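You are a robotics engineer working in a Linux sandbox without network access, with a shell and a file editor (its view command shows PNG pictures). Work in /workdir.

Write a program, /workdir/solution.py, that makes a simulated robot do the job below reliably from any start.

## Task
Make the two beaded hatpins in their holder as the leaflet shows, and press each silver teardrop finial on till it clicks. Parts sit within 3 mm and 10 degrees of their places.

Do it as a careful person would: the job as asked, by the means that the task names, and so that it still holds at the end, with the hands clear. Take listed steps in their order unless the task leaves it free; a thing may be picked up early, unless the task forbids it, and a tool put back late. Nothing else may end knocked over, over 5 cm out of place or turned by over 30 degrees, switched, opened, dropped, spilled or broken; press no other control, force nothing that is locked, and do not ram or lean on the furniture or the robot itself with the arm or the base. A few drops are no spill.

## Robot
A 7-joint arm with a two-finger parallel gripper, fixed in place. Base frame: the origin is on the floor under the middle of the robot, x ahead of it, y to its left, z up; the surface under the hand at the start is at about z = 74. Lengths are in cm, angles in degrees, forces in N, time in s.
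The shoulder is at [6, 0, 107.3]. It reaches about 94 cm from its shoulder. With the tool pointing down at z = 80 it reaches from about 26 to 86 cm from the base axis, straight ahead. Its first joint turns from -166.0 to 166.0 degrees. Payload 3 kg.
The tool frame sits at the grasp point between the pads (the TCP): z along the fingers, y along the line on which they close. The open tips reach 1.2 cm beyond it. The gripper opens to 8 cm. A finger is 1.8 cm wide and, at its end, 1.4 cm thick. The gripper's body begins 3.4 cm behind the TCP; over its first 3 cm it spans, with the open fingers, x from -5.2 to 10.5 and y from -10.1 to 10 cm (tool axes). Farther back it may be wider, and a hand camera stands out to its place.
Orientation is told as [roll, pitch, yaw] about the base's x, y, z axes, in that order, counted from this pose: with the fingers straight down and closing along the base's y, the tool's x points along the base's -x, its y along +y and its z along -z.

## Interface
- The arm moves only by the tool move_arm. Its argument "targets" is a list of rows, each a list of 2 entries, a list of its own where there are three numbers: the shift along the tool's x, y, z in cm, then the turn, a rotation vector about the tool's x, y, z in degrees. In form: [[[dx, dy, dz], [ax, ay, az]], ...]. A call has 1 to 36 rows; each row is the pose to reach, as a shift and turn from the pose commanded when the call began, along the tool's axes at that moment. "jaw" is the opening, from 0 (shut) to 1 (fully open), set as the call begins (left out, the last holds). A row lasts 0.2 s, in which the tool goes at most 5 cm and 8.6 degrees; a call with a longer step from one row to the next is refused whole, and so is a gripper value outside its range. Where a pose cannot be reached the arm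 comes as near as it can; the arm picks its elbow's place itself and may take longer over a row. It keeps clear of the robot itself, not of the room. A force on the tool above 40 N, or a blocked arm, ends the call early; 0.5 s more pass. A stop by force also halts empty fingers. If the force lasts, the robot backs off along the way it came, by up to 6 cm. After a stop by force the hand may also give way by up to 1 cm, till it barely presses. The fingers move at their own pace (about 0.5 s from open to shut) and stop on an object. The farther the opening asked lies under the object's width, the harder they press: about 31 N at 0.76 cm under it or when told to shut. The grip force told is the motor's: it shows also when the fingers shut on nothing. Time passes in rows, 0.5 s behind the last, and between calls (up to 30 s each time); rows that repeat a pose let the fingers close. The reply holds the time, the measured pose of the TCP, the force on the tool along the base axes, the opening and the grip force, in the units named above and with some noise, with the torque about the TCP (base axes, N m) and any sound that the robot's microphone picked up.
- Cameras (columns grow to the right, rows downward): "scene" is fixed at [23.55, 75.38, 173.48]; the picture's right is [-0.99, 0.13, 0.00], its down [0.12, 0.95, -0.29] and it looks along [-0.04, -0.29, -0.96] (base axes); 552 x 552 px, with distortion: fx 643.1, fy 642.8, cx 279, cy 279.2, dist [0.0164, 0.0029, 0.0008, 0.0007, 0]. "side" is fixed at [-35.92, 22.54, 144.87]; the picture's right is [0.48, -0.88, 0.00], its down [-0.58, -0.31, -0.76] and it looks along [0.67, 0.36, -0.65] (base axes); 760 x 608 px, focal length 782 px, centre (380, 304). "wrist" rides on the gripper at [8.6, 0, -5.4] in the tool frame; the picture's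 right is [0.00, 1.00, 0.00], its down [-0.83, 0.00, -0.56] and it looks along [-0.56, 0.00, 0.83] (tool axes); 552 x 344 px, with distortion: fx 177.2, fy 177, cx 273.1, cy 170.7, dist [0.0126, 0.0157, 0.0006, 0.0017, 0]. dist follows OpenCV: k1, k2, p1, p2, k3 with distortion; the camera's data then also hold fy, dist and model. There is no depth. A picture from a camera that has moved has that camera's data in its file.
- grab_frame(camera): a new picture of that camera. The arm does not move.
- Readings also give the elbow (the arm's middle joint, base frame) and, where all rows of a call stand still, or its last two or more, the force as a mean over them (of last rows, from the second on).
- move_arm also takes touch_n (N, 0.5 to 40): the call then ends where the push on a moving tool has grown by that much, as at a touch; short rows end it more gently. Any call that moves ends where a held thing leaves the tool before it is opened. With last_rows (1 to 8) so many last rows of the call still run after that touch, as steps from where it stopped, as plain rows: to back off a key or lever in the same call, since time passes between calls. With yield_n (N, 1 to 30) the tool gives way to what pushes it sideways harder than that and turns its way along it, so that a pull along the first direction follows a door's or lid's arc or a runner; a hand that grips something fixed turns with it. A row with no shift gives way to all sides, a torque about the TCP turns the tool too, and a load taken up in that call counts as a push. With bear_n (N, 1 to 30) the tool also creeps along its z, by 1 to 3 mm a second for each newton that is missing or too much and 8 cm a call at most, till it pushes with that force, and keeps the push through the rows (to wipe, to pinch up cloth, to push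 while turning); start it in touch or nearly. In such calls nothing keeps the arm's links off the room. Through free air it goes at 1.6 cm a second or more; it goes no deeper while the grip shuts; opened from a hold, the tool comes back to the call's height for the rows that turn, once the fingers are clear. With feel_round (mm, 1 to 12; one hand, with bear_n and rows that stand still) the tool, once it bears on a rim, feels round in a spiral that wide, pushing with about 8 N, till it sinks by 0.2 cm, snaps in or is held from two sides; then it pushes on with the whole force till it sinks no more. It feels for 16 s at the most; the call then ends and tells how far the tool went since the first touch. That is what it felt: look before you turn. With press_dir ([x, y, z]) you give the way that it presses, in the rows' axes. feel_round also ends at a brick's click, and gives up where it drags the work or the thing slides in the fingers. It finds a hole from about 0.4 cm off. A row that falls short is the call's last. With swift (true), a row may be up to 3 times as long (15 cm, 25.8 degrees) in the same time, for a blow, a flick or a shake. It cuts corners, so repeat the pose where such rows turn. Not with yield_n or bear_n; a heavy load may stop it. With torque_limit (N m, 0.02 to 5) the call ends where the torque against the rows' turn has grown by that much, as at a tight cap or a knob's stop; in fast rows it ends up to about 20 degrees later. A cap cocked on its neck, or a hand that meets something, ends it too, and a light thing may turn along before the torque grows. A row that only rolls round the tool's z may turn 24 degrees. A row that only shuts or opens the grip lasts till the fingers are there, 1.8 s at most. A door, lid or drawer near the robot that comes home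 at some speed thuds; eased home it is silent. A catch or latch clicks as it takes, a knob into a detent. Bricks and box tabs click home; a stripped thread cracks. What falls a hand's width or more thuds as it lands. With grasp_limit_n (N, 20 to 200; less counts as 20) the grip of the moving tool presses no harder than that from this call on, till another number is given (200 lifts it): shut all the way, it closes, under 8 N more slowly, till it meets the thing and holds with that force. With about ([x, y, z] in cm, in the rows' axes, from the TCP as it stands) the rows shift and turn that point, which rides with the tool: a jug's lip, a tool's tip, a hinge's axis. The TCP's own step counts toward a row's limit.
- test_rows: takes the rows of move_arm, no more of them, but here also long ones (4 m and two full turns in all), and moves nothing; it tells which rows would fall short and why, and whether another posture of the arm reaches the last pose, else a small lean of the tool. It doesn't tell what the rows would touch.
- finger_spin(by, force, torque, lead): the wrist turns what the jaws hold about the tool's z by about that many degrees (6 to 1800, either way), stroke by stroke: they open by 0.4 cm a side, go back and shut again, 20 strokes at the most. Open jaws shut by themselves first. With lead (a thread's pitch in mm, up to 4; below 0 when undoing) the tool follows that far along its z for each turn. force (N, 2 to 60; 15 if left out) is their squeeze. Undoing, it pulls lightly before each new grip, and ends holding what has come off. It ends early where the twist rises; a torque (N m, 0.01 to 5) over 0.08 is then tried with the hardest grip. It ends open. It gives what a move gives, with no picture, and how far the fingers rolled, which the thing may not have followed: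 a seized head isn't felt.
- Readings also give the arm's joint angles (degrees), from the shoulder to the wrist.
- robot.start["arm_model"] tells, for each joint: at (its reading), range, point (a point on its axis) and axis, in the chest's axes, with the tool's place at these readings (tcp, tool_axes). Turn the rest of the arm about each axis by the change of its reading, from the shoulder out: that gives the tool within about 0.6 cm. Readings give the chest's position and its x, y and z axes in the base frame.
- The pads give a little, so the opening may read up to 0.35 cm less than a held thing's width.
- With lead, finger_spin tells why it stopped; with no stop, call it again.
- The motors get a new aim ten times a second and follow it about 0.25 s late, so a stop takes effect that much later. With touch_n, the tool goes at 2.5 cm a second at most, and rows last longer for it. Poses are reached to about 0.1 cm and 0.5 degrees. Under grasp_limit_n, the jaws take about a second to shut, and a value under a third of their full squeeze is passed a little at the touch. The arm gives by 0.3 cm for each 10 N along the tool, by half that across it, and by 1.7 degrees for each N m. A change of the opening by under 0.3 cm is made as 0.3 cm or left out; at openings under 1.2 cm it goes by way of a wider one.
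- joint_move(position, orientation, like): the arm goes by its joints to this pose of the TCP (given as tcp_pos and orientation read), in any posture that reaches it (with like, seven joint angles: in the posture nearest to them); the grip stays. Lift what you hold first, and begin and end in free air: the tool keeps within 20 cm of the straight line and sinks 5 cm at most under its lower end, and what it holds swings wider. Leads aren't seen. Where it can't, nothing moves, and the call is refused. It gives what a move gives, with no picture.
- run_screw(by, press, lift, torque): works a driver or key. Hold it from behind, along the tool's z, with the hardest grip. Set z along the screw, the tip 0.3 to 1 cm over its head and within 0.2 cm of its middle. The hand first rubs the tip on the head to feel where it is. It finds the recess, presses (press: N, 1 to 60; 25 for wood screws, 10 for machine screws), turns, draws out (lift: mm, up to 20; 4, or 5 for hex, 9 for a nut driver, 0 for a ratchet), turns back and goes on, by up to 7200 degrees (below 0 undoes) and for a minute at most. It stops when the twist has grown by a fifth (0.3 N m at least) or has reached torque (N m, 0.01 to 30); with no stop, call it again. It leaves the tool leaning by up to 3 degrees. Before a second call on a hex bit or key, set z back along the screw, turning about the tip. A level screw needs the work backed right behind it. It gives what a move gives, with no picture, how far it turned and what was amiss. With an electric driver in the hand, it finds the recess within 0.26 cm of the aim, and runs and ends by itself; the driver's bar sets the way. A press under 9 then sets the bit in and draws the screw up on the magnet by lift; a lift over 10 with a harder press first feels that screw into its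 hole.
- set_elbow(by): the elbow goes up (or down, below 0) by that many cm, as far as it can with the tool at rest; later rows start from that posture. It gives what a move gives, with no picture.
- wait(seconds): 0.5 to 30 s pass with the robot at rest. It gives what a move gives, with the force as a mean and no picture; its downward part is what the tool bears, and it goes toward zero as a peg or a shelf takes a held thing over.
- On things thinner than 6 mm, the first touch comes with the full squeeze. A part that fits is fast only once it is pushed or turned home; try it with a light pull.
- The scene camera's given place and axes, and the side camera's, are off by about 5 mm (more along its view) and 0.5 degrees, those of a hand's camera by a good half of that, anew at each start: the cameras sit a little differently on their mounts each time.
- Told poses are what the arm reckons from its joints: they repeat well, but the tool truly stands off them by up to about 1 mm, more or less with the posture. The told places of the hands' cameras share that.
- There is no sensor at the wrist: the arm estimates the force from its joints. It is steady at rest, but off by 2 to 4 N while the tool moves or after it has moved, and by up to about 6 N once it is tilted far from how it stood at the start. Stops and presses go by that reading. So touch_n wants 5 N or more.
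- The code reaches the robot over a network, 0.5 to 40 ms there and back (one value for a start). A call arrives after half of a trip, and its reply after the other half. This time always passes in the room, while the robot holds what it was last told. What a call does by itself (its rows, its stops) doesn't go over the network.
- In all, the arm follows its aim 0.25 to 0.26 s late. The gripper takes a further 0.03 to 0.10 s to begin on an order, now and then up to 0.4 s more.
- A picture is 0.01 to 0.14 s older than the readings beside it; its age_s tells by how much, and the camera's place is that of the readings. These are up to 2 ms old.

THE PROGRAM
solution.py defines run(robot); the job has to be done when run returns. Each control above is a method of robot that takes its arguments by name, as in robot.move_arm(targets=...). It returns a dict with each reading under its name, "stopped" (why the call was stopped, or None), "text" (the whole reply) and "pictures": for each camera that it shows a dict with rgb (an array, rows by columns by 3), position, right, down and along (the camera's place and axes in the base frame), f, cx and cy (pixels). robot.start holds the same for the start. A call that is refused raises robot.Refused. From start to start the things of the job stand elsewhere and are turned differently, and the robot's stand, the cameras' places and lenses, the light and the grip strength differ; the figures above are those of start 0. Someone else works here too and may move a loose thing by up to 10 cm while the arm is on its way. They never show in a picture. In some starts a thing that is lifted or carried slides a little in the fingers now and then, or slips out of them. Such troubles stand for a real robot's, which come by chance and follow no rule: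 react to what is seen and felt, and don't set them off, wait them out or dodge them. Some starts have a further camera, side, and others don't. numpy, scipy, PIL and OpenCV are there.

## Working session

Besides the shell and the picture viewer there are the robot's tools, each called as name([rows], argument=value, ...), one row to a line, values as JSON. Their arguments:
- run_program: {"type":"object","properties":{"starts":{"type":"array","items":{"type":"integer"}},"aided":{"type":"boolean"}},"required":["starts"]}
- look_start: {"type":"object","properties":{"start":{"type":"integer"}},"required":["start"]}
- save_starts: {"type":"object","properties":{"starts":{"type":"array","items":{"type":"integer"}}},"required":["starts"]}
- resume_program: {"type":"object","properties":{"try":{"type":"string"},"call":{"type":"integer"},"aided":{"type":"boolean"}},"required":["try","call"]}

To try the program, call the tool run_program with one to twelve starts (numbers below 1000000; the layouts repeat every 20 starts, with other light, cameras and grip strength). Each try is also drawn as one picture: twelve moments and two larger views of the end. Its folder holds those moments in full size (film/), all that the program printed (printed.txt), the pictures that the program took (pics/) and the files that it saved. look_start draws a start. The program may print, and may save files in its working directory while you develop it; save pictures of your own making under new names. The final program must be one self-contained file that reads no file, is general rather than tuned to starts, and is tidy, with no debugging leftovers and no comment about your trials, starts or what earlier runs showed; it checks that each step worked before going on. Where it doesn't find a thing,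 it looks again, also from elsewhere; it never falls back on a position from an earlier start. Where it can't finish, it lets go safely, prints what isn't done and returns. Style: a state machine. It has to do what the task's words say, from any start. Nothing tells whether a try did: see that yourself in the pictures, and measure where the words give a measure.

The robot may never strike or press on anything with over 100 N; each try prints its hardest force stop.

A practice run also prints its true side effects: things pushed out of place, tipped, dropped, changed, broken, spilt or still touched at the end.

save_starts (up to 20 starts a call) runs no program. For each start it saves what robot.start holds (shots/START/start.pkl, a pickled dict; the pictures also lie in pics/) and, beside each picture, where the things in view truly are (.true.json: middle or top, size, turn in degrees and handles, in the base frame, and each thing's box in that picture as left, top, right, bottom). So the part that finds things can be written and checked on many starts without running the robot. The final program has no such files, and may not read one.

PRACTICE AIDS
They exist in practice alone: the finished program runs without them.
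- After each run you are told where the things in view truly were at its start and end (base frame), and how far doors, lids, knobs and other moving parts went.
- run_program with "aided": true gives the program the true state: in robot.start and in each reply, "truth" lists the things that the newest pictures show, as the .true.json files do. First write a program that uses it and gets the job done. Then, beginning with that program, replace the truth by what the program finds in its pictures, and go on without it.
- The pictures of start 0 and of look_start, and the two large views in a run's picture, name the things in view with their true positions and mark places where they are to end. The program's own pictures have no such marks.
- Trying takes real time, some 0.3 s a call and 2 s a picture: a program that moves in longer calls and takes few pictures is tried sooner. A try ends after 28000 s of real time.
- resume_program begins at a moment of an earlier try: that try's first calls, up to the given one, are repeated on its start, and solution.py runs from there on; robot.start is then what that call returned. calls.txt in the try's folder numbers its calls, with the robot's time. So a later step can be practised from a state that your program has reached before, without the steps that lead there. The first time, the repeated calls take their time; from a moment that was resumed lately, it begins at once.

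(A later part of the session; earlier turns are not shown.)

run_program(starts=[102,104,124,21,130,131,132,133,134,135,136,137], aided=true)

```text
start 102: the program ran to its end; ended at 923 s after 575 calls; force stops 1, the hardest at 40 N; side effects: none; picture: runs/034_start102/film.png
truly, at the start (base frame, cm): hatpin middle [38.9, 69.7, 80.8], turned 90.0 degrees; fluted bead middle [-8.5, 46.3, 74.4], turned 8.0 degrees; faceted bead middle [19.7, 48.5, 75.0], turned -118.0 degrees; glass pearl middle [-1.3, 66.9, 75.5], turned -6.0 degrees; barrel bead middle [6.9, 74.3, 74.8], turned -56.0 degrees; hatpin middle [44.5, 69.7, 80.8], turned 90.0 degrees; barrel bead middle [10.8, 57.0, 74.8], turned -90.0 degrees; fluted bead middle [15.8, 72.2, 74.4], turned -14.0 degrees; faceted bead middle [18.2, 54.5, 75.0], turned 29.0 degrees; glass pearl middle [5.0, 68.3, 75.5], turned -86.0 degrees; teardrop finial middle [27.9, 43.6, 74.6], turned -6.0 degrees; teardrop finial middle [37.8, 53.0, 74.6], turned 31.0 degrees; acorn nut middle [-13.7, 49.0, 75.7], turned 90.0 degrees; acorn nut middle [-17.3, 52.1, 75.7], turned 90.0 degrees; casket lid middle [-29.5, 54.0, 75.3], turned 0.0 degrees; acorn nut middle [-13.7, 55.2, 75.7], turned 90.0 degrees
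truly, at the end (base frame, cm): hatpin middle [15.9, 63.5, 81.4], turned 129.0 degrees; fluted bead middle [15.9, 63.4, 80.9], turned -17.0 degrees; faceted bead middle [15.9, 63.5, 82.4], turned -95.0 degrees; glass pearl middle [23.2, 63.5, 85.7], turned -107.0 degrees; barrel bead middle [15.9, 63.5, 85.6], turned -56.0 degrees; hatpin middle [23.1, 63.5, 81.4], turned 146.0 degrees; barrel bead middle [23.2, 63.5, 81.3], turned -88.0 degrees; fluted bead middle [23.1, 63.5, 82.5], turned -1.0 degrees; faceted bead middle [23.1, 63.5, 84.0], turned 37.0 degrees; glass pearl middle [15.8, 63.5, 84.1], turned -87.0 degrees; teardrop finial middle [15.9, 63.5, 87.4], turned -69.0 degrees; teardrop finial middle [23.1, 63.5, 87.4], turned -51.0 degrees; hatpin holder middle [19.5, 63.5, 76.8], turned 0.0 degrees; pin board middle [41.6, 66.3, 75.8], turned 0.0 degrees; hatpin leaflet middle [14.4, 86.9, 87.3], turned 0.0 degrees; bead board middle [-0.5, 62.1, 74.6], turned 0.0 degrees
(refused 0 joint_move {'position': [-11.1, 51.0, 112.2], 'orientation': [7.1, 13.1, 43.2], 'like': [68.2, -4.4, 34.7, 115.7, 18.6, 69.4, 53.6]} it found no way there; nothing moved at [58.7, -32.1, 68.7, 141.3, 36.1, 57.3, 102.4] )
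(refused 0 joint_move {'position': [-20.4, 42.1, 108.8], 'orientation': [2.3, 10.0, 23.7], 'like': [63.4, -18.2, 51.7, 128.5, 27.3, 63.3, 78.0]} it found no way there; nothing moved at [58.7, -32.1, 68.7, 141.3, 36.1, 57.3, 102.4] )
(refused 0 joint_move {'position': [-22.5, 38.0, 104.8], 'orientation': [0.2, 5.8, 12.4], 'like': [61.1, -25.2, 60.2, 134.9, 31.7, 60.3, 90.2]} it found no way there; nothing moved at [58.7, -32.1, 68.7, 141.3, 36.1, 57.3, 102.4] )
Trouble: the part slipped out of the fingers.
Trouble: the hatpin is not in its place on the left hatpin.
Both hatpins are made, and both finials have clicked.
cpu 73 pics 130

start 104: the program ran to its end; ended at 956 s after 584 calls; force stops 0; side effects: none; picture: runs/034_start104/film.png
truly, at the start (base frame, cm): hatpin middle [73.8, 23.8, 80.8], turned 47.0 degrees; fluted bead middle [53.2, 40.6, 74.4], turned 87.0 degrees; faceted bead middle [59.6, 40.1, 75.0], turned 40.0 degrees; glass pearl middle [48.4, 30.0, 74.7], turned 7.0 degrees; barrel bead middle [48.9, 21.4, 74.8], turned 42.0 degrees; hatpin middle [77.9, 19.9, 80.8], turned 47.0 degrees; barrel bead middle [36.4, 41.8, 75.6], turned -107.0 degrees; fluted bead middle [41.2, 41.9, 75.2], turned 25.0 degrees; faceted bead middle [50.4, 53.1, 75.0], turned -23.0 degrees; glass pearl middle [57.7, 43.7, 74.7], turned 62.0 degrees; teardrop finial middle [49.7, 44.7, 75.4], turned -143.0 degrees; teardrop finial middle [58.5, 17.8, 74.6], turned -166.0 degrees; hatpin holder middle [58.7, 31.1, 76.8], turned -45.0 degrees; bead board middle [41.7, 44.6, 74.6], turned -50.0 degrees; pin board middle [73.6, 19.3, 75.8], turned -43.0 degrees; spare green bead middle [38.1, 48.1, 75.8], turned 40.0 degrees
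truly, at the end (base frame, cm): hatpin middle [56.1, 33.6, 81.4], turned 80.0 degrees; fluted bead middle [56.1, 33.6, 80.9], turned -28.0 degrees; faceted bead middle [56.1, 33.7, 82.4], turned 63.0 degrees; glass pearl middle [56.1, 33.6, 84.1], turned 13.0 degrees; barrel bead middle [56.1, 33.7, 85.6], turned 52.0 degrees; hatpin middle [61.2, 28.5, 81.4], turned 121.0 degrees; barrel bead middle [61.2, 28.5, 81.3], turned 177.0 degrees; fluted bead middle [61.2, 28.5, 82.5], turned 16.0 degrees; faceted bead middle [61.2, 28.6, 84.0], turned -21.0 degrees; glass pearl middle [61.2, 28.6, 85.7], turned 69.0 degrees; teardrop finial middle [61.2, 28.5, 87.4], turned -65.0 degrees; teardrop finial middle [56.1, 33.6, 87.4], turned 175.0 degrees; hatpin holder middle [58.7, 31.1, 76.8], turned -45.0 degrees; pin board middle [73.5, 19.4, 75.8], turned -43.0 degrees; hatpin leaflet middle [74.7, 46.8, 87.3], turned -45.0 degrees; bead board middle [41.7, 44.6, 74.6], turned -50.0 degrees
Both hatpins are made, and both finials have clicked.
cpu 75 pics 129

start 124: the program ran to its end; ended at 929 s after 570 calls; force stops 0; side effects: none; picture: runs/034_start124/film.png
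truly, at the start (base frame, cm): hatpin middle [73.8, 23.8, 80.8], turned 47.0 degrees; fluted bead middle [53.2, 40.6, 74.4], turned 87.0 degrees; faceted bead middle [59.6, 40.1, 75.0], turned 40.0 degrees; glass pearl middle [48.4, 30.0, 74.7], turned 7.0 degrees; barrel bead middle [48.9, 21.4, 74.8], turned 42.0 degrees; hatpin middle [77.9, 19.9, 80.8], turned 47.0 degrees; barrel bead middle [36.4, 41.8, 75.6], turned -107.0 degrees; fluted bead middle [41.2, 41.9, 75.2], turned 25.0 degrees; faceted bead middle [50.4, 53.1, 75.0], turned -23.0 degrees; glass pearl middle [57.7, 43.7, 74.7], turned 62.0 degrees; teardrop finial middle [49.7, 44.7, 75.4], turned -143.0 degrees; teardrop finial middle [58.5, 17.8, 74.6], turned -166.0 degrees; spare green bead middle [38.1, 48.1, 75.8], turned 40.0 degrees; bead board middle [41.7, 44.6, 74.6], turned -50.0 degrees; acorn nut middle [25.0, 44.3, 75.7], turned 45.0 degrees; acorn nut middle [29.4, 48.7, 75.7], turned 45.0 degrees
truly, at the end (base frame, cm): hatpin middle [56.1, 33.6, 81.4], turned 80.0 degrees; fluted bead middle [56.1, 33.6, 80.9], turned -23.0 degrees; faceted bead middle [56.1, 33.6, 82.4], turned 58.0 degrees; glass pearl middle [56.1, 33.6, 84.1], turned 10.0 degrees; barrel bead middle [56.1, 33.7, 85.6], turned 57.0 degrees; hatpin middle [61.2, 28.5, 81.4], turned 53.0 degrees; barrel bead middle [61.2, 28.5, 81.3], turned 164.0 degrees; fluted bead middle [61.2, 28.5, 82.5], turned 20.0 degrees; faceted bead middle [61.2, 28.5, 84.0], turned -33.0 degrees; glass pearl middle [61.3, 28.5, 85.7], turned 66.0 degrees; teardrop finial middle [61.2, 28.5, 87.4], turned -83.0 degrees; teardrop finial middle [56.1, 33.6, 87.4], turned 169.0 degrees; hatpin holder middle [58.7, 31.1, 76.8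], turned -45.0 degrees; pin board middle [73.5, 19.3, 75.8], turned -43.0 degrees; hatpin leaflet middle [74.7, 46.8, 87.3], turned -45.0 degrees; bead board middle [41.7, 44.6, 74.6], turned -50.0 degrees
Both hatpins are made, and both finials have clicked.
cpu 70 pics 129

start 21: the program ran to its end; ended at 970 s after 594 calls; force stops 0; side effects: none; picture: runs/034_start21/film.png
truly, at the start (base frame, cm): hatpin middle [47.3, 57.6, 80.8], turned 99.0 degrees; fluted bead middle [28.6, 41.5, 74.4], turned -2.0 degrees; faceted bead middle [3.2, 70.8, 75.0], turned 65.0 degrees; glass pearl middle [23.8, 37.0, 74.7], turned -114.0 degrees; barrel bead middle [24.8, 62.1, 74.8], turned -67.0 degrees; hatpin middle [52.8, 58.5, 80.8], turned 99.0 degrees; barrel bead middle [35.9, 35.8, 74.8], turned 141.0 degrees; fluted bead middle [15.7, 37.3, 74.4], turned -177.0 degrees; faceted bead middle [41.6, 41.0, 75.0], turned -37.0 degrees; glass pearl middle [30.7, 61.9, 74.7], turned -136.0 degrees; teardrop finial middle [52.6, 48.0, 75.4], turned -173.0 degrees; teardrop finial middle [41.0, 59.5, 74.6], turned 14.0 degrees; acorn nut middle [-3.7, 45.2, 75.7], turned 90.0 degrees; acorn nut middle [-7.3, 48.3, 75.7], turned 90.0 degrees; spare green bead middle [4.5, 51.5, 75.8], turned 90.0 degrees; bluebell charm middle [-5.5, 54.7, 75.4], turned 0.0 degrees
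truly, at the end (base frame, cm): hatpin middle [25.9, 53.5, 81.4], turned 131.0 degrees; fluted bead middle [33.1, 53.5, 82.5], turned 23.0 degrees; faceted bead middle [25.9, 53.4, 82.4], turned 140.0 degrees; glass pearl middle [33.0, 53.5, 85.7], turned -94.0 degrees; barrel bead middle [25.9, 53.5, 85.6], turned -70.0 degrees; hatpin middle [33.1, 53.5, 81.4], turned 89.0 degrees; barrel bead middle [33.1, 53.5, 81.3], turned -178.0 degrees; fluted bead middle [25.9, 53.5, 80.9], turned -173.0 degrees; faceted bead middle [33.1, 53.5, 84.0], turned 3.0 degrees; glass pearl middle [25.9, 53.5, 84.1], turned -125.0 degrees; teardrop finial middle [25.9, 53.5, 87.4], turned -79.0 degrees; teardrop finial middle [33.1, 53.5, 87.4], turned -156.0 degrees; hatpin holder middle [29.5, 53.5, 76.8], turned 0.0 degrees; pin board middle [50.7, 54.7, 75.8], turned 10.0 degrees; hatpin leaflet middle [29.6, 75.9, 87.3], turned 0.0 degrees; bead board middle [9.5, 52.0, 74.6], turned 0.0 degrees
Trouble: the part slipped out of the fingers.
Both hatpins are made, and both finials have clicked.
cpu 75 pics 133

start 130: the program ran to its end; ended at 1130 s after 706 calls; force stops 0; side effects: none; picture: runs/034_start130/film.png
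truly, at the start (base frame, cm): hatpin middle [37.9, 60.6, 80.8], turned 93.0 degrees; fluted bead middle [22.1, 44.0, 74.4], turned 167.0 degrees; faceted bead middle [23.0, 51.0, 75.0], turned 169.0 degrees; glass pearl middle [9.5, 70.6, 74.8], turned -25.0 degrees; barrel bead middle [11.0, 59.7, 75.6], turned -145.0 degrees; hatpin middle [43.5, 60.8, 80.8], turned 93.0 degrees; barrel bead middle [-2.2, 79.8, 74.8], turned 62.0 degrees; fluted bead middle [1.6, 72.9, 74.4], turned -52.0 degrees; faceted bead middle [29.9, 55.4, 75.0], turned 34.0 degrees; glass pearl middle [29.7, 46.7, 74.7], turned -26.0 degrees; teardrop finial middle [37.4, 71.1, 74.6], turned 13.0 degrees; teardrop finial middle [31.2, 50.9, 74.6], turned 0.0 degrees; pin board middle [41.0, 57.3, 75.8], turned 3.0 degrees; hatpin holder middle [24.5, 63.5, 76.8], turned 0.0 degrees
truly, at the end (base frame, cm): hatpin middle [20.9, 63.5, 81.4], turned 139.0 degrees; fluted bead middle [20.9, 63.5, 80.9], turned -174.0 degrees; faceted bead middle [20.9, 63.5, 82.4], turned -169.0 degrees; glass pearl middle [28.1, 63.5, 85.7], turned 109.0 degrees; barrel bead middle [21.0, 63.4, 85.6], turned 156.0 degrees; hatpin middle [28.1, 63.5, 81.4], turned 97.0 degrees; barrel bead middle [28.0, 63.5, 81.3], turned -88.0 degrees; fluted bead middle [28.1, 63.5, 82.5], turned -40.0 degrees; faceted bead middle [28.1, 63.4, 84.0], turned 45.0 degrees; glass pearl middle [20.9, 63.4, 84.1], turned 5.0 degrees; teardrop finial middle [20.9, 63.5, 87.4], turned -91.0 degrees; teardrop finial middle [28.1, 63.5, 87.4], turned -35.0 degrees; hatpin holder middle [24.5, 63.5, 76.8], turned 0.0 degrees; pin board middle [41.0, 57.2, 75.8], turned 3.0 degrees; hatpin leaflet middle [24.5, 86.1, 87.3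], turned 0.0 degrees; bead board middle [4.1, 60.8, 74.6], turned -1.0 degrees
Trouble: the glass pearl does not go into its place.
Trouble: the glass pearl does not go into its place.
Both hatpins are made, and both finials have clicked.
cpu 70 pics 153

start 131: the program ran to its end; ended at 1004 s after 616 calls; force stops 0; side effects: none; picture: runs/034_start131/film.png
truly, at the start (base frame, cm): hatpin middle [42.8, 69.7, 80.8], turned 92.0 degrees; fluted bead middle [17.5, 64.0, 74.7], turned -98.0 degrees; faceted bead middle [7.2, 49.4, 75.0], turned 179.0 degrees; glass pearl middle [27.6, 60.6, 74.7], turned 20.0 degrees; barrel bead middle [13.2, 50.7, 74.8], turned 6.0 degrees; hatpin middle [48.4, 69.9, 80.8], turned 92.0 degrees; barrel bead middle [35.4, 49.8, 74.8], turned 20.0 degrees; fluted bead middle [25.9, 49.4, 74.4], turned 9.0 degrees; faceted bead middle [35.1, 57.4, 75.0], turned 106.0 degrees; glass pearl middle [26.6, 76.0, 74.7], turned 82.0 degrees; teardrop finial middle [56.4, 62.1, 74.6], turned 164.0 degrees; teardrop finial middle [40.8, 57.1, 74.5], turned -110.0 degrees; casket lid middle [-19.5, 59.0, 75.3], turned 0.0 degrees; acorn nut middle [-7.3, 57.1, 75.7], turned 90.0 degrees; acorn nut middle [-3.7, 54.0, 75.7], turned 90.0 degrees; acorn nut middle [-7.3, 63.3, 75.7], turned 90.0 degrees
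truly, at the end (base frame, cm): hatpin middle [25.9, 68.5, 81.4], turned 126.0 degrees; fluted bead middle [33.1, 68.5, 82.5], turned -11.0 degrees; faceted bead middle [25.9, 68.5, 82.4], turned 179.0 degrees; glass pearl middle [33.0, 68.4, 85.7], turned 21.0 degrees; barrel bead middle [25.9, 68.5, 85.6], turned 17.0 degrees; hatpin middle [33.0, 68.5, 81.4], turned 148.0 degrees; barrel bead middle [33.0, 68.5, 81.3], turned 55.0 degrees; fluted bead middle [25.8, 68.5, 80.9], turned 30.0 degrees; faceted bead middle [33.0, 68.5, 84.0], turned 137.0 degrees; glass pearl middle [25.9, 68.6, 84.1], turned 93.0 degrees; teardrop finial middle [25.9, 68.5, 87.4], turned -116.0 degrees; teardrop finial middle [33.0, 68.5, 87.4], turned 139.0 degrees; hatpin holder middle [29.5, 68.5, 76.8], turned 0.0 degrees; pin board middle [45.7, 66.5, 75.8], turned 2.0 degrees; hatpin leaflet middle [31.0, 89.3, 87.3], turned 3.0 degrees; bead board middle [9.6, 67.7, 74.6], turned -3.0 degrees
Trouble: the silver finial does not go into its place.
Both hatpins are made, and both finials have clicked.
cpu 66 pics 131

start 132: the program ran to its end; ended at 864 s after 543 calls; force stops 0; side effects: none; picture: runs/034_start132/film.png
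truly, at the start (base frame, cm): hatpin middle [39.3, 62.3, 80.8], turned 97.0 degrees; fluted bead middle [7.0, 70.1, 75.2], turned 124.0 degrees; faceted bead middle [-1.0, 74.8, 75.0], turned -96.0 degrees; glass pearl middle [14.0, 44.0, 74.7], turned 66.0 degrees; barrel bead middle [19.7, 42.9, 74.8], turned 79.0 degrees; hatpin middle [44.9, 63.0, 80.8], turned 97.0 degrees; barrel bead middle [13.9, 53.8, 74.8], turned -105.0 degrees; fluted bead middle [-4.1, 48.9, 74.4], turned 62.0 degrees; faceted bead middle [18.5, 46.5, 75.0], turned 92.0 degrees; glass pearl middle [28.2, 54.7, 74.7], turned 179.0 degrees; teardrop finial middle [30.6, 69.7, 74.6], turned -38.0 degrees; teardrop finial middle [17.6, 51.7, 74.6], turned -176.0 degrees; acorn nut middle [-12.3, 52.1, 75.7], turned 90.0 degrees; acorn nut middle [-8.7, 49.0, 75.7], turned 90.0 degrees; casket lid middle [-24.5, 54.0, 75.3], turned 0.0 degrees; acorn nut middle [-8.7, 55.2, 75.7], turned 90.0 degrees
truly, at the end (base frame, cm): hatpin middle [20.9, 63.5, 81.4], turned 127.0 degrees; fluted bead middle [20.9, 63.5, 80.9], turned 123.0 degrees; faceted bead middle [20.9, 63.5, 82.4], turned -106.0 degrees; glass pearl middle [20.9, 63.5, 84.1], turned 78.0 degrees; barrel bead middle [20.9, 63.5, 85.6], turned 87.0 degrees; hatpin middle [28.1, 63.5, 81.4], turned 101.0 degrees; barrel bead middle [28.1, 63.5, 81.3], turned 164.0 degrees; fluted bead middle [28.1, 63.5, 82.5], turned 12.0 degrees; faceted bead middle [28.1, 63.4, 84.0], turned 111.0 degrees; glass pearl middle [28.1, 63.5, 85.7], turned 179.0 degrees; teardrop finial middle [20.9, 63.5, 87.4], turned -66.0 degrees; teardrop finial middle [28.1, 63.5, 87.4], turned -55.0 degrees; hatpin holder middle [24.5, 63.5, 76.8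], turned 0.0 degrees; pin board middle [42.6, 59.3, 75.8], turned 7.0 degrees; hatpin leaflet middle [33.7, 83.1, 87.3], turned -3.0 degrees; bead board middle [4.5, 62.0, 74.6], turned 0.0 degrees
Both hatpins are made, and both finials have clicked.
cpu 56 pics 123

start 133: the program ran to its end; ended at 889 s after 565 calls; force stops 0; side effects: none; picture: runs/034_start133/film.png
truly, at the start (base frame, cm): hatpin middle [39.1, 50.6, 80.8], turned 107.0 degrees; fluted bead middle [26.7, 49.3, 74.4], turned 14.0 degrees; faceted bead middle [37.2, 63.2, 75.0], turned -50.0 degrees; glass pearl middle [2.1, 49.7, 75.5], turned 64.0 degrees; barrel bead middle [15.9, 65.8, 74.8], turned 164.0 degrees; hatpin middle [44.5, 52.3, 80.8], turned 107.0 degrees; barrel bead middle [17.1, 37.9, 74.8], turned -58.0 degrees; fluted bead middle [15.3, 51.2, 74.4], turned 173.0 degrees; faceted bead middle [-0.6, 68.9, 75.0], turned 56.0 degrees; glass pearl middle [18.6, 46.1, 74.7], turned -60.0 degrees; teardrop finial middle [30.0, 40.8, 74.6], turned 113.0 degrees; teardrop finial middle [51.6, 69.4, 74.6], turned -119.0 degrees; spare green bead middle [-0.5, 56.5, 75.8], turned 90.0 degrees; acorn nut middle [-8.7, 50.2, 75.7], turned 90.0 degrees; acorn nut middle [-8.7, 44.0, 75.7], turned 90.0 degrees; acorn nut middle [-12.3, 47.1, 75.7], turned 90.0 degrees
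truly, at the end (base frame, cm): hatpin middle [20.9, 58.5, 81.4], turned 127.0 degrees; fluted bead middle [28.1, 58.5, 82.5], turned 36.0 degrees; faceted bead middle [20.8, 58.4, 82.4], turned -33.0 degrees; glass pearl middle [28.0, 58.5, 85.7], turned 65.0 degrees; barrel bead middle [20.9, 58.5, 85.6], turned 173.0 degrees; hatpin middle [28.1, 58.5, 81.4], turned 124.0 degrees; barrel bead middle [28.1, 58.5, 81.3], turned -46.0 degrees; fluted bead middle [20.9, 58.5, 80.9], turned -150.0 degrees; faceted bead middle [28.1, 58.5, 84.0], turned 56.0 degrees; glass pearl middle [20.9, 58.5, 84.1], turned -41.0 degrees; teardrop finial middle [28.1, 58.5, 87.4], turned -58.0 degrees; teardrop finial middle [20.9, 58.5, 87.4], turned -79.0 degrees; hatpin holder middle [24.5, 58.5, 76.8], turned 0.0 degrees; pin board middle [42.9, 48.2, 75.8], turned 17.0 degrees; hatpin leaflet middle [20.1, 82.2, 87.3], turned 0.0 degrees; bead board middle [4.5, 57.0, 74.6], turned 0.0 degrees
Trouble: the gold fluted bead has gone from its place.
Trouble: the silver finial has gone from its place.
Both hatpins are made, and both finials have clicked.
cpu 68 pics 132

start 134: the program ran to its end; ended at 1065 s after 656 calls; force stops 0; side effects: none; picture: runs/034_start134/film.png
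truly, at the start (base frame, cm): hatpin middle [35.1, 55.8, 80.8], turned 76.0 degrees; fluted bead middle [10.5, 40.8, 74.4], turned 171.0 degrees; faceted bead middle [0.0, 56.0, 75.8], turned 79.0 degrees; glass pearl middle [17.6, 40.9, 74.7], turned -63.0 degrees; barrel bead middle [6.2, 41.0, 74.8], turned 38.0 degrees; hatpin middle [40.5, 54.5, 80.8], turned 76.0 degrees; barrel bead middle [22.1, 41.9, 74.8], turned -23.0 degrees; fluted bead middle [7.1, 61.9, 74.4], turned -52.0 degrees; faceted bead middle [9.9, 46.2, 75.0], turned -21.0 degrees; glass pearl middle [26.0, 51.8, 74.7], turned 6.0 degrees; teardrop finial middle [36.0, 61.2, 74.6], turned 116.0 degrees; teardrop finial middle [16.5, 61.2, 74.6], turned -32.0 degrees; spare green bead middle [-10.5, 51.5, 75.8], turned 90.0 degrees; acorn nut middle [-18.7, 45.2, 75.7], turned 90.0 degrees; acorn nut middle [-22.3, 48.3, 75.7], turned 90.0 degrees; acorn nut middle [-18.7, 39.0, 75.7], turned 90.0 degrees
truly, at the end (base frame, cm): hatpin middle [10.9, 53.5, 81.4], turned 127.0 degrees; fluted bead middle [18.1, 53.5, 82.5], turned -178.0 degrees; faceted bead middle [10.9, 53.5, 82.4], turned 40.0 degrees; glass pearl middle [10.8, 53.5, 84.1], turned -42.0 degrees; barrel bead middle [10.8, 53.6, 85.6], turned 37.0 degrees; hatpin middle [18.1, 53.5, 81.4], turned 71.0 degrees; barrel bead middle [18.1, 53.5, 81.3], turned -17.0 degrees; fluted bead middle [10.9, 53.5, 80.9], turned -44.0 degrees; faceted bead middle [18.1, 53.4, 84.0], turned -14.0 degrees; glass pearl middle [18.1, 53.5, 85.7], turned 67.0 degrees; teardrop finial middle [18.1, 53.5, 87.4], turned 105.0 degrees; teardrop finial middle [10.9, 53.5, 87.4], turned -52.0 degrees; hatpin holder middle [14.5, 53.5,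 76.8], turned 0.0 degrees; pin board middle [37.0, 51.9, 75.8], turned -13.0 degrees; hatpin leaflet middle [16.3, 76.8, 87.3], turned 1.0 degrees; bead board middle [-5.5, 52.0, 74.6], turned 0.0 degrees
Trouble: the part slipped out of the fingers.
Trouble: the silver finial is not in its place on the right hatpin.
Both hatpins are made, and both finials have clicked.
cpu 83 pics 141

start 135: the program ran to its end; ended at 912 s after 565 calls; force stops 0; side effects: none; picture: runs/034_start135/film.png
truly, at the start (base frame, cm): hatpin middle [70.4, 26.0, 80.8], turned 48.0 degrees; fluted bead middle [36.4, 35.2, 74.4], turned 60.0 degrees; faceted bead middle [33.0, 44.5, 75.8], turned 23.0 degrees; glass pearl middle [43.8, 61.8, 74.7], turned 139.0 degrees; barrel bead middle [39.7, 60.8, 74.8], turned 142.0 degrees; hatpin middle [74.6, 22.2, 80.8], turned 48.0 degrees; barrel bead middle [41.3, 24.7, 74.8], turned -110.0 degrees; fluted bead middle [44.8, 65.8, 74.4], turned -76.0 degrees; faceted bead middle [42.6, 56.4, 75.8], turned -87.0 degrees; glass pearl middle [54.2, 48.7, 74.7], turned 145.0 degrees; teardrop finial middle [52.6, 19.9, 74.6], turned 37.0 degrees; teardrop finial middle [46.8, 28.4, 74.6], turned -64.0 degrees; pin board middle [70.3, 21.5, 75.8], turned -42.0 degrees; hatpin holder middle [55.2, 34.6, 76.8], turned -45.0 degrees
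truly, at the end (base frame, cm): hatpin middle [52.6, 37.2, 81.4], turned 78.0 degrees; fluted bead middle [52.6, 37.2, 80.9], turned 54.0 degrees; faceted bead middle [52.6, 37.2, 82.4], turned -20.0 degrees; glass pearl middle [52.6, 37.1, 84.1], turned 163.0 degrees; barrel bead middle [52.6, 37.1, 85.6], turned 77.0 degrees; hatpin middle [57.7, 32.1, 81.4], turned 52.0 degrees; barrel bead middle [57.6, 32.1, 81.3], turned -96.0 degrees; fluted bead middle [57.6, 32.1, 82.5], turned -52.0 degrees; faceted bead middle [57.6, 32.1, 84.0], turned -104.0 degrees; glass pearl middle [57.7, 32.1, 85.7], turned 140.0 degrees; teardrop finial middle [57.7, 32.1, 87.4], turned -95.0 degrees; teardrop finial middle [52.6, 37.2, 87.4], turned -99.0 degrees; hatpin holder middle [55.2, 34.6, 76.8], turned -45.0 degrees; pin board middle [70.2, 21.7, 75.8], turned -41.0 degrees; hatpin leaflet middle [72.2, 49.4, 87.3], turned -42.0 degrees; bead board middle [40.0, 47.7, 74.6], turned -45.0 degrees
Both hatpins are made, and both finials have clicked.
cpu 57 pics 129

start 136: the program ran to its end; ended at 930 s after 581 calls; force stops 0; side effects: none; picture: runs/034_start136/film.png
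truly, at the start (base frame, cm): hatpin middle [33.2, 70.3, 80.8], turned 103.0 degrees; fluted bead middle [19.3, 60.6, 74.4], turned -92.0 degrees; faceted bead middle [21.6, 50.1, 75.0], turned 139.0 degrees; glass pearl middle [17.6, 76.5, 74.7], turned -33.0 degrees; barrel bead middle [17.6, 55.0, 74.8], turned -179.0 degrees; hatpin middle [38.7, 71.5, 80.8], turned 103.0 degrees; barrel bead middle [23.4, 56.3, 74.8], turned -35.0 degrees; fluted bead middle [8.4, 50.2, 74.4], turned -2.0 degrees; faceted bead middle [-3.6, 70.8, 75.8], turned 10.0 degrees; glass pearl middle [5.9, 55.2, 74.7], turned -82.0 degrees; teardrop finial middle [32.3, 78.9, 74.6], turned -101.0 degrees; teardrop finial middle [17.2, 51.7, 74.6], turned 96.0 degrees
truly, at the end (base frame, cm): hatpin middle [15.9, 68.5, 81.4], turned 125.0 degrees; fluted bead middle [23.1, 68.4, 82.5], turned -94.0 degrees; faceted bead middle [15.9, 68.5, 82.4], turned 161.0 degrees; glass pearl middle [23.1, 68.5, 85.7], turned -61.0 degrees; barrel bead middle [15.9, 68.4, 85.6], turned -168.0 degrees; hatpin middle [23.1, 68.5, 81.4], turned 156.0 degrees; barrel bead middle [23.0, 68.5, 81.3], turned -14.0 degrees; fluted bead middle [15.9, 68.5, 80.9], turned -6.0 degrees; faceted bead middle [23.0, 68.5, 84.0], turned 29.0 degrees; glass pearl middle [15.9, 68.5, 84.1], turned -82.0 degrees; teardrop finial middle [15.9, 68.5, 87.4], turned 93.0 degrees; teardrop finial middle [23.1, 68.5, 87.4], turned -80.0 degrees; hatpin holder middle [19.5, 68.5, 76.8], turned 0.0 degrees; pin board middle [36.7, 67.6, 75.8], turned 13.0 degrees; hatpin leaflet middle [19.5, 91.1, 87.3], turned 0.0 degrees; bead board middle [-2.0, 67.0, 74.6], turned 5.0 degrees
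Trouble: the silver finial has gone from its place.
Both hatpins are made, and both finials have clicked.
cpu 83 pics 131

start 137: the program ran to its end; ended at 973 s after 617 calls; force stops 0; side effects: none; picture: runs/034_start137/film.png
truly, at the start (base frame, cm): hatpin middle [46.0, 58.2, 80.8], turned 75.0 degrees; fluted bead middle [-5.5, 59.5, 74.4], turned -165.0 degrees; faceted bead middle [17.8, 66.3, 75.0], turned 97.0 degrees; glass pearl middle [6.6, 45.2, 74.7], turned -1.0 degrees; barrel bead middle [8.6, 38.3, 74.8], turned -12.0 degrees; hatpin middle [51.4, 56.8, 80.8], turned 75.0 degrees; barrel bead middle [26.3, 40.8, 74.8], turned 175.0 degrees; fluted bead middle [-0.3, 40.1, 74.4], turned -158.0 degrees; faceted bead middle [43.1, 66.7, 75.0], turned 123.0 degrees; glass pearl middle [28.8, 48.4, 74.7], turned 174.0 degrees; teardrop finial middle [29.5, 66.5, 74.6], turned -73.0 degrees; teardrop finial middle [22.9, 66.4, 74.6], turned 147.0 degrees
truly, at the end (base frame, cm): hatpin middle [20.9, 58.5, 81.4], turned 127.0 degrees; fluted bead middle [20.9, 58.5, 80.9], turned 116.0 degrees; faceted bead middle [20.9, 58.5, 82.4], turned 109.0 degrees; glass pearl middle [28.0, 58.5, 85.7], turned -1.0 degrees; barrel bead middle [20.9, 58.5, 85.6], turned -12.0 degrees; hatpin middle [28.1, 58.5, 81.4], turned 97.0 degrees; barrel bead middle [28.1, 58.5, 81.3], turned -151.0 degrees; fluted bead middle [28.0, 58.4, 82.5], turned -158.0 degrees; faceted bead middle [28.1, 58.4, 84.0], turned 144.0 degrees; glass pearl middle [20.9, 58.5, 84.1], turned -165.0 degrees; teardrop finial middle [28.1, 58.5, 87.4], turned -65.0 degrees; teardrop finial middle [20.9, 58.5, 87.4], turned -48.0 degrees; hatpin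 holder middle [24.5, 58.5, 76.8], turned 0.0 degrees; hatpin leaflet middle [24.5, 81.1, 87.3], turned 0.0 degrees; pin board middle [47.8, 54.3, 75.8], turned -14.0 degrees; bead board middle [4.5, 57.0, 74.6], turned 0.0 degrees
Both hatpins are made, and both finials have clicked.
cpu 58 pics 133
```

```bash
cd /workdir && ls && ls src && wc -l src/*.py hatpin.py && cat build.sh && ls tries 2>/dev/null | tail -20
```

```text
__pycache__
an.py
build.sh
dev.py
devrun.py
dump.py
ed.py
fix0.npy
hatpin.py
hatpin_v5.py
holders.py
mont.py
pics
runs
shots
solution.py
solution_dev.py
solution_drop.py
src
src_v3
src_v4
src_v5
st.py
start0
t1.py
t10.py
t11.py
t12.py
t13.py
t14.py
t15.py
t16.py
t17.py
t18.py
t19.py
t2.py
t20.py
t21.py
t22.py
t23.py
t24.py
t25.py
t26.py
t27.py
t28.py
t29.py
t3.py
t30.py
t31.py
t32.py
t33.py
t34.py
t4.py
t5.py
t6.py
t7.py
t8.py
t9.py
truth.py
v
vlib.py
xlib.py
xp.py
a_head.py
b_view.py
c_holder.py
d_space.py
e_arm.py
f_fit.py
g_chart.py
h_kit.py
i_plan.py
x_scout.py
y_job.py
   182 src/a_head.py
    77 src/b_view.py
    39 src/c_holder.py
   164 src/d_space.py
   356 src/e_arm.py
   268 src/f_fit.py
   126 src/g_chart.py
   127 src/h_kit.py
   239 src/i_plan.py
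   244 src/x_scout.py
   313 src/y_job.py
  2135 hatpin.py
  4270 total
#!/bin/bash
cd /workdir; cat src/[a-z]_*.py > hatpin.py
```

```bash
cd /workdir && cat src/y_job.py
```

```text
# ---------------------------------------------------------------------------------------------- the job

TROUBLES_PER_STEP = 12
HOVER = 3.0                             # over a part before the fingers go down


class Job:
    """The state machine.  Each state is a method that returns the next one, or raises Trouble.

        find_holder -> calibrate -> survey -> clear -> choose_part -> pick_up -> aim -> put_in -> verify (-> press)
        -> next_step -> choose_part ... -> final_check -> finish

    A part that cannot go straight to its place is moved first (pick_up -> put_down), one that cannot be gripped
    at all leads to make_room, and a finial that does not click to straighten.  After a trouble, recover frees the
    hand and the table is surveyed again; after too many, give_up lets go and tells what is left.
    """

    def __init__(self, robot):
        self.robot = robot
        self.space = Workspace()
        self.arm = Arm(robot, self.space)
        self.scout = Scout(self.arm)
        self.planner = None
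        self.stacks, self.steps = [], []
        self.part = self.grasp = self.held = self.entry = None
        self.direct = False                 # the grasp lets the part go straight to its place
        self.offered = False                # the part has been carried toward its place, so it may have ended there
        self.board_slid = False
        self.cleared = []                   # places of parts that need no clearing away
        self.troubles = self.surveys = self.put_downs = self.offers = self.clicks = 0

    def run(self):
        state = self.find_holder
        while state:
            try:
                state = state()
            except Trouble as trouble:
                print(f"Trouble: {trouble}.")
                self.troubles += 1
                state = self.recover if self.troubles < TROUBLES_PER_STEP else self.give_up

    @property
    def stack(self):
        return self.steps[0][0]

    @property
    def kind(self):
        return self.steps[0][1]

    @property
    def clicked(self):
        return self.arm.clicks > self.clicks

    # Getting to know the table.

    def find_holder(self):
        self.scout.find_holder(self.robot.start["pictures"])
        return self.calibrate

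    def calibrate(self):
        self.scout.touch_holder()
        self.scout.calibrate()
        self.planner = Planner(self.arm, self.scout.holder)
        self.stacks = [Stack(side, socket) for side, socket in zip(("left", "right"), self.scout.sockets)]
        self.steps = [step for kinds in LEAFLET for step in zip(self.stacks, kinds)]
        return self.survey

    def survey(self):
        self.surveys += 1
        self.scout.survey(self.surveys - 1, self.kind is HATPIN)
        return self.clear

    def clear(self):
        """While a pin is still to be set, move away any part that the hatpins would hem in."""
        for guess in self.scout.parts if self.kind is HATPIN else []:
            place = guess.fit.centre
            if guess.kind in (HATPIN, SPARE) or guess.rating < LEAST_PART \
                    or min(np.linalg.norm(place - stack.socket) for stack in self.stacks) > HAND_REACH \
                    or any(np.linalg.norm(place - other) < 1.0 for other in self.cleared):
                continue
            if guess.ratings.get(FINIAL, -1) < guess.rating - 0.1 and not self.planner.hemmed_in_later(guess, self.stacks):
                self.cleared.append(place)
                continue
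            self.part, self.direct = self.scout.inspect(guess, guess.kind), False
            if self.part and self.part.kind is not SPARE and self.planner.hemmed_in_later(self.part, self.stacks):
                self.grasp = self.planner.any_grasp(self.part)
                if self.grasp:
                    return self.pick_up
            self.cleared.append(place)
            return self.survey if self.part is None and guess.rating > 2 * LEAST_PART else self.clear
        return self.choose_part

    # One part.

    def choose_part(self):
        """Look closely at the next part and plan how to grip it."""
        kind = self.kind
        self.part = self.scout.find(kind)
        self.grasp = self.planner.grasp(self.part, self.stack)
        self.direct = self.grasp is not None
        if not self.direct and not self.part.slot:
            self.grasp = self.planner.any_grasp(self.part)
        return self.pick_up if self.grasp else self.make_room

    def make_room(self):
        """Slide the emptied pin board a little away from a part that it hems in.  This is done once at most."""
        arm = self.arm
        plan = None if self.kind is HATPIN or self.board_slid else self.planner.board_slide(self.part)
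        if plan is None:
            self.scout.verdicts.append((self.kind, self.part.fit.centre, -0.15))
            raise Trouble(f"the fingers cannot get at the {self.kind.name}")
        grasp, shift = plan
        arm.travel(grasp.pose, grasp.opening)
        arm.shut(grasp.width)
        self.board_slid = abs(arm.opening - grasp.width) < 0.5
        if self.board_slid:
            arm.move(grasp.pose.shifted(shift), step=0.3, touch_n=2 * LIGHT_TOUCH)
        arm.set_jaw(grasp.opening)
        self.space.floor = self.space.things["pin block"].top
        arm.withdraw()
        if not self.board_slid:
            raise Trouble("the fingers did not close on the pin block")
        return self.survey

    def pick_up(self):
        arm, grasp, part = self.arm, self.grasp, self.part
        arm.travel(grasp.pose.raised(HOVER), grasp.opening)
        if not part.slot:
            grasp.pose = grasp.pose.shifted(part.shift_in(arm.look()))
        arm.settle(grasp.pose.raised(HOVER))
        arm.lower(grasp.pose.raised(1.2))
        if not arm.land(grasp.pose, slack=0.2):
            raise Trouble(f"the fingers met something beside the {part.kind.name}")
        arm.shut(grasp.width)
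        least, most = (grasp.width - 0.3, grasp.width + 0.3) if self.direct else (0.0, min(grasp.opening - 0.2, grasp.width + 1.1))
        if not max(least, EMPTY) < arm.opening < most:
            arm.set_jaw(grasp.opening)
            raise Trouble(f"the fingers did not close on the {part.kind.name}")
        self.scout.forget(part)
        self.hold(Fit(arm.pose.local(grasp.pose.world(grasp.held.centre)) * [1, 0, 1], grasp.held.axis))
        self.offers = 0
        return self.aim if self.direct else self.put_down

    def hold(self, held):
        self.held = held
        self.arm.load = held.centre + self.part.kind.shape.surface(held.axis[None], 8)[0]

    def aim(self):
        """Carry the part over its place and measure both."""
        arm, stack, kind = self.arm, self.stack, self.kind
        entry = self.planner.entry(stack, kind, self.held)
        if entry is None:
            raise Trouble(f"the {kind.name} cannot be brought to the {stack.name} as it is held")
        self.offered, self.clicks = True, arm.clicks
        first, last = stations(entry, kind)
        arm.travel(first)
        views = [arm.look()]
        arm.settle(last, 0.3)
        views.append(arm.look())
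        if kind is HATPIN:
            stack.locate(views)
        else:
            stack.measure(views)
        measured = fit_held(kind.shape, views, self.held, self.grasp.pose.axes[2])
        if measured.score < 0.0:
            raise Trouble(f"the {kind.name} is not to be seen between the fingers")
        if np.linalg.norm(measured.centre - self.held.centre) > 0.2:
            self.hold(measured)
            if entry_depth(stack, kind, self.held) is None:
                raise Trouble(f"the {kind.name} has slid in the fingers")
        self.entry = entry_pose(stack, kind, self.held, entry.axes)
        return self.put_in

    def put_in(self):
        """Lead the part into the socket or onto the pin, and let go only if it went in."""
        arm, kind, entry = self.arm, self.kind, self.entry
        depth = entry_depth(self.stack, kind, self.held)
        above = entry.raised(arm.pose.position[2] - entry.position[2])
        arm.settle(above, 0.2)
        arm.settle(entry.raised(0.9), 0.04)
        beyond = 0.0 if kind.shape.two_sided else 0.25
        if not arm.feel(entry.raised(-depth - beyond), slack=depth / 2 + beyond):
            arm.settle(above, 0.3)
            self.offers += 1
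            if self.offers < 3:
                return self.aim
            raise Trouble(f"the {kind.name} does not go into its place")
        arm.set_jaw(max(kind.width + 0.9, 1.4))
        return self.verify

    def verify(self):
        """See whether the part is in its place."""
        stack, kind = self.stack, self.kind
        self.space.things[stack.name] = stack.column(kind)
        self.arm.withdraw()
        arrived = self.scout.sees_on(stack, kind)
        if not arrived:
            self.offered = False
            if kind is HATPIN:
                del self.space.things[stack.name]
            raise Trouble(f"the {kind.name} is not in its place on the {stack.name}")
        if self.part.slot:
            self.scout.slots.remove(self.part.slot)
        return self.press if kind is FINIAL else self.next_step

    def press(self):
        """Press the finial down with the shut fingertips until it clicks."""
        arm = self.arm
        if self.clicked:
            return self.next_step
        pose = self.planner.pose_over(self.stack, TEARDROP.top + FINGER_TIP + 1.0, sorted(span(90, 15), key=abs))
        arm.travel(pose.raised(2.0), 0.0)
        arm.settle(pose)
        unloaded = arm.force[2]
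        arm.feel(pose.raised(-1.6), slack=1.2)
        for _ in range(20):
            sunk = pose.position[2] - arm.pose.position[2]
            if self.clicked or arm.force[2] - unloaded > HARDEST_PRESS or sunk > 1.7:
                break
            arm.move(pose.raised(-sunk - 0.16), step=0.06)
        arm.settle(pose, 0.3)
        arm.withdraw()
        return self.next_step if self.clicked else self.straighten

    def straighten(self):
        """A finial that has gone on askew does not click: squeeze it upright, from two directions in turn."""
        arm, opening = self.arm, FINIAL.width + 1.6
        for yaws in (0, 15, -15), (90, -90, 75, -75):
            pose = self.planner.pose_over(self.stack, 0.85, yaws)
            arm.travel(pose.raised(HOVER), opening)
            arm.settle(pose.raised(HOVER))
            arm.lower(pose)
            arm.shut(FINIAL.width)
            arm.set_jaw(opening)
            arm.withdraw()
            if self.clicked:
                return self.next_step
        raise Trouble(f"the finial of the {self.stack.name} did not click")

    def next_step(self):
        stack, kind = self.steps.pop(0)
        stack.kinds.append(kind)
        self.offered = False
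        self.troubles = self.put_downs = 0
        self.cleared.clear()
        if kind is HATPIN and self.kind is not HATPIN:
            self.scout.forget_pins()
        return self.clear if self.steps else self.final_check

    def put_down(self):
        """Put the held part on a free piece of the table, or a pin back into its board, to take it anew."""
        arm, part, held, kind = self.arm, self.part, self.held, self.part.kind
        if part.slot:
            pose = self.grasp.pose.shifted(self.grasp.pose.axes @ (self.grasp.held.centre - held.centre))
        else:
            pose = self.planner.resting_pose(kind, held, min(tilt_of(self.grasp.pose.axes[2]), 40))
        if pose is None:
            raise Trouble(f"there is no room to put the {kind.name} down")
        arm.travel(pose.raised(HOVER))
        arm.land(pose.raised(-0.05), slack=1.5, step=0.15)
        place = arm.pose.world(held.centre)
        self.scout.note(Part({kind: 1.0}, Fit(place, arm.pose.axes @ held.axis), part.slot))
        self.cleared.append(place)
        self.offered = False
        arm.set_jaw(arm.opening + 1.0)
        arm.withdraw()
        self.put_downs += kind is self.kind
        if self.put_downs > 3:
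            raise Trouble(f"the {kind.name} had to be put down again")
        return self.clear

    # Troubles and the end.

    def recover(self):
        if self.arm.holding:
            return self.put_down
        if self.offered:
            return self.verify
        self.arm.withdraw()
        if not self.stacks:
            return self.find_holder
        return self.survey if self.steps else self.final_check

    def final_check(self):
        """See that both hatpins still stand with their finials on, which keep the beads from leaving."""
        for stack in self.stacks:
            if not self.scout.sees_on(stack, FINIAL):
                raise Trouble(f"the finial of the {stack.name} is no longer to be seen")
        return self.finish

    def finish(self):
        self.arm.withdraw()
        print("Both hatpins are made, and both finials have clicked.")

    def give_up(self):
        """Let go of what is held where it rests on something, leave the hand clear and tell what is left."""
        arm = self.arm
        with suppress(Trouble):
            if arm.holding:
                self.put_down()
        with suppress(Trouble):
            if arm.holding:
                arm.land(arm.pose.raised(self.space.table - arm.pose.position[2]), slack=np.inf)
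                arm.set_jaw(arm.opening + 1.0)
            arm.withdraw()
        left = [f"{kind.name} of the {stack.name}" for stack, kind in self.steps]
        print("Not done:", ", ".join(left) or ("the last look at the hatpins" if self.stacks else "all of the job"))


def run(robot):
    Job(robot).run()
```

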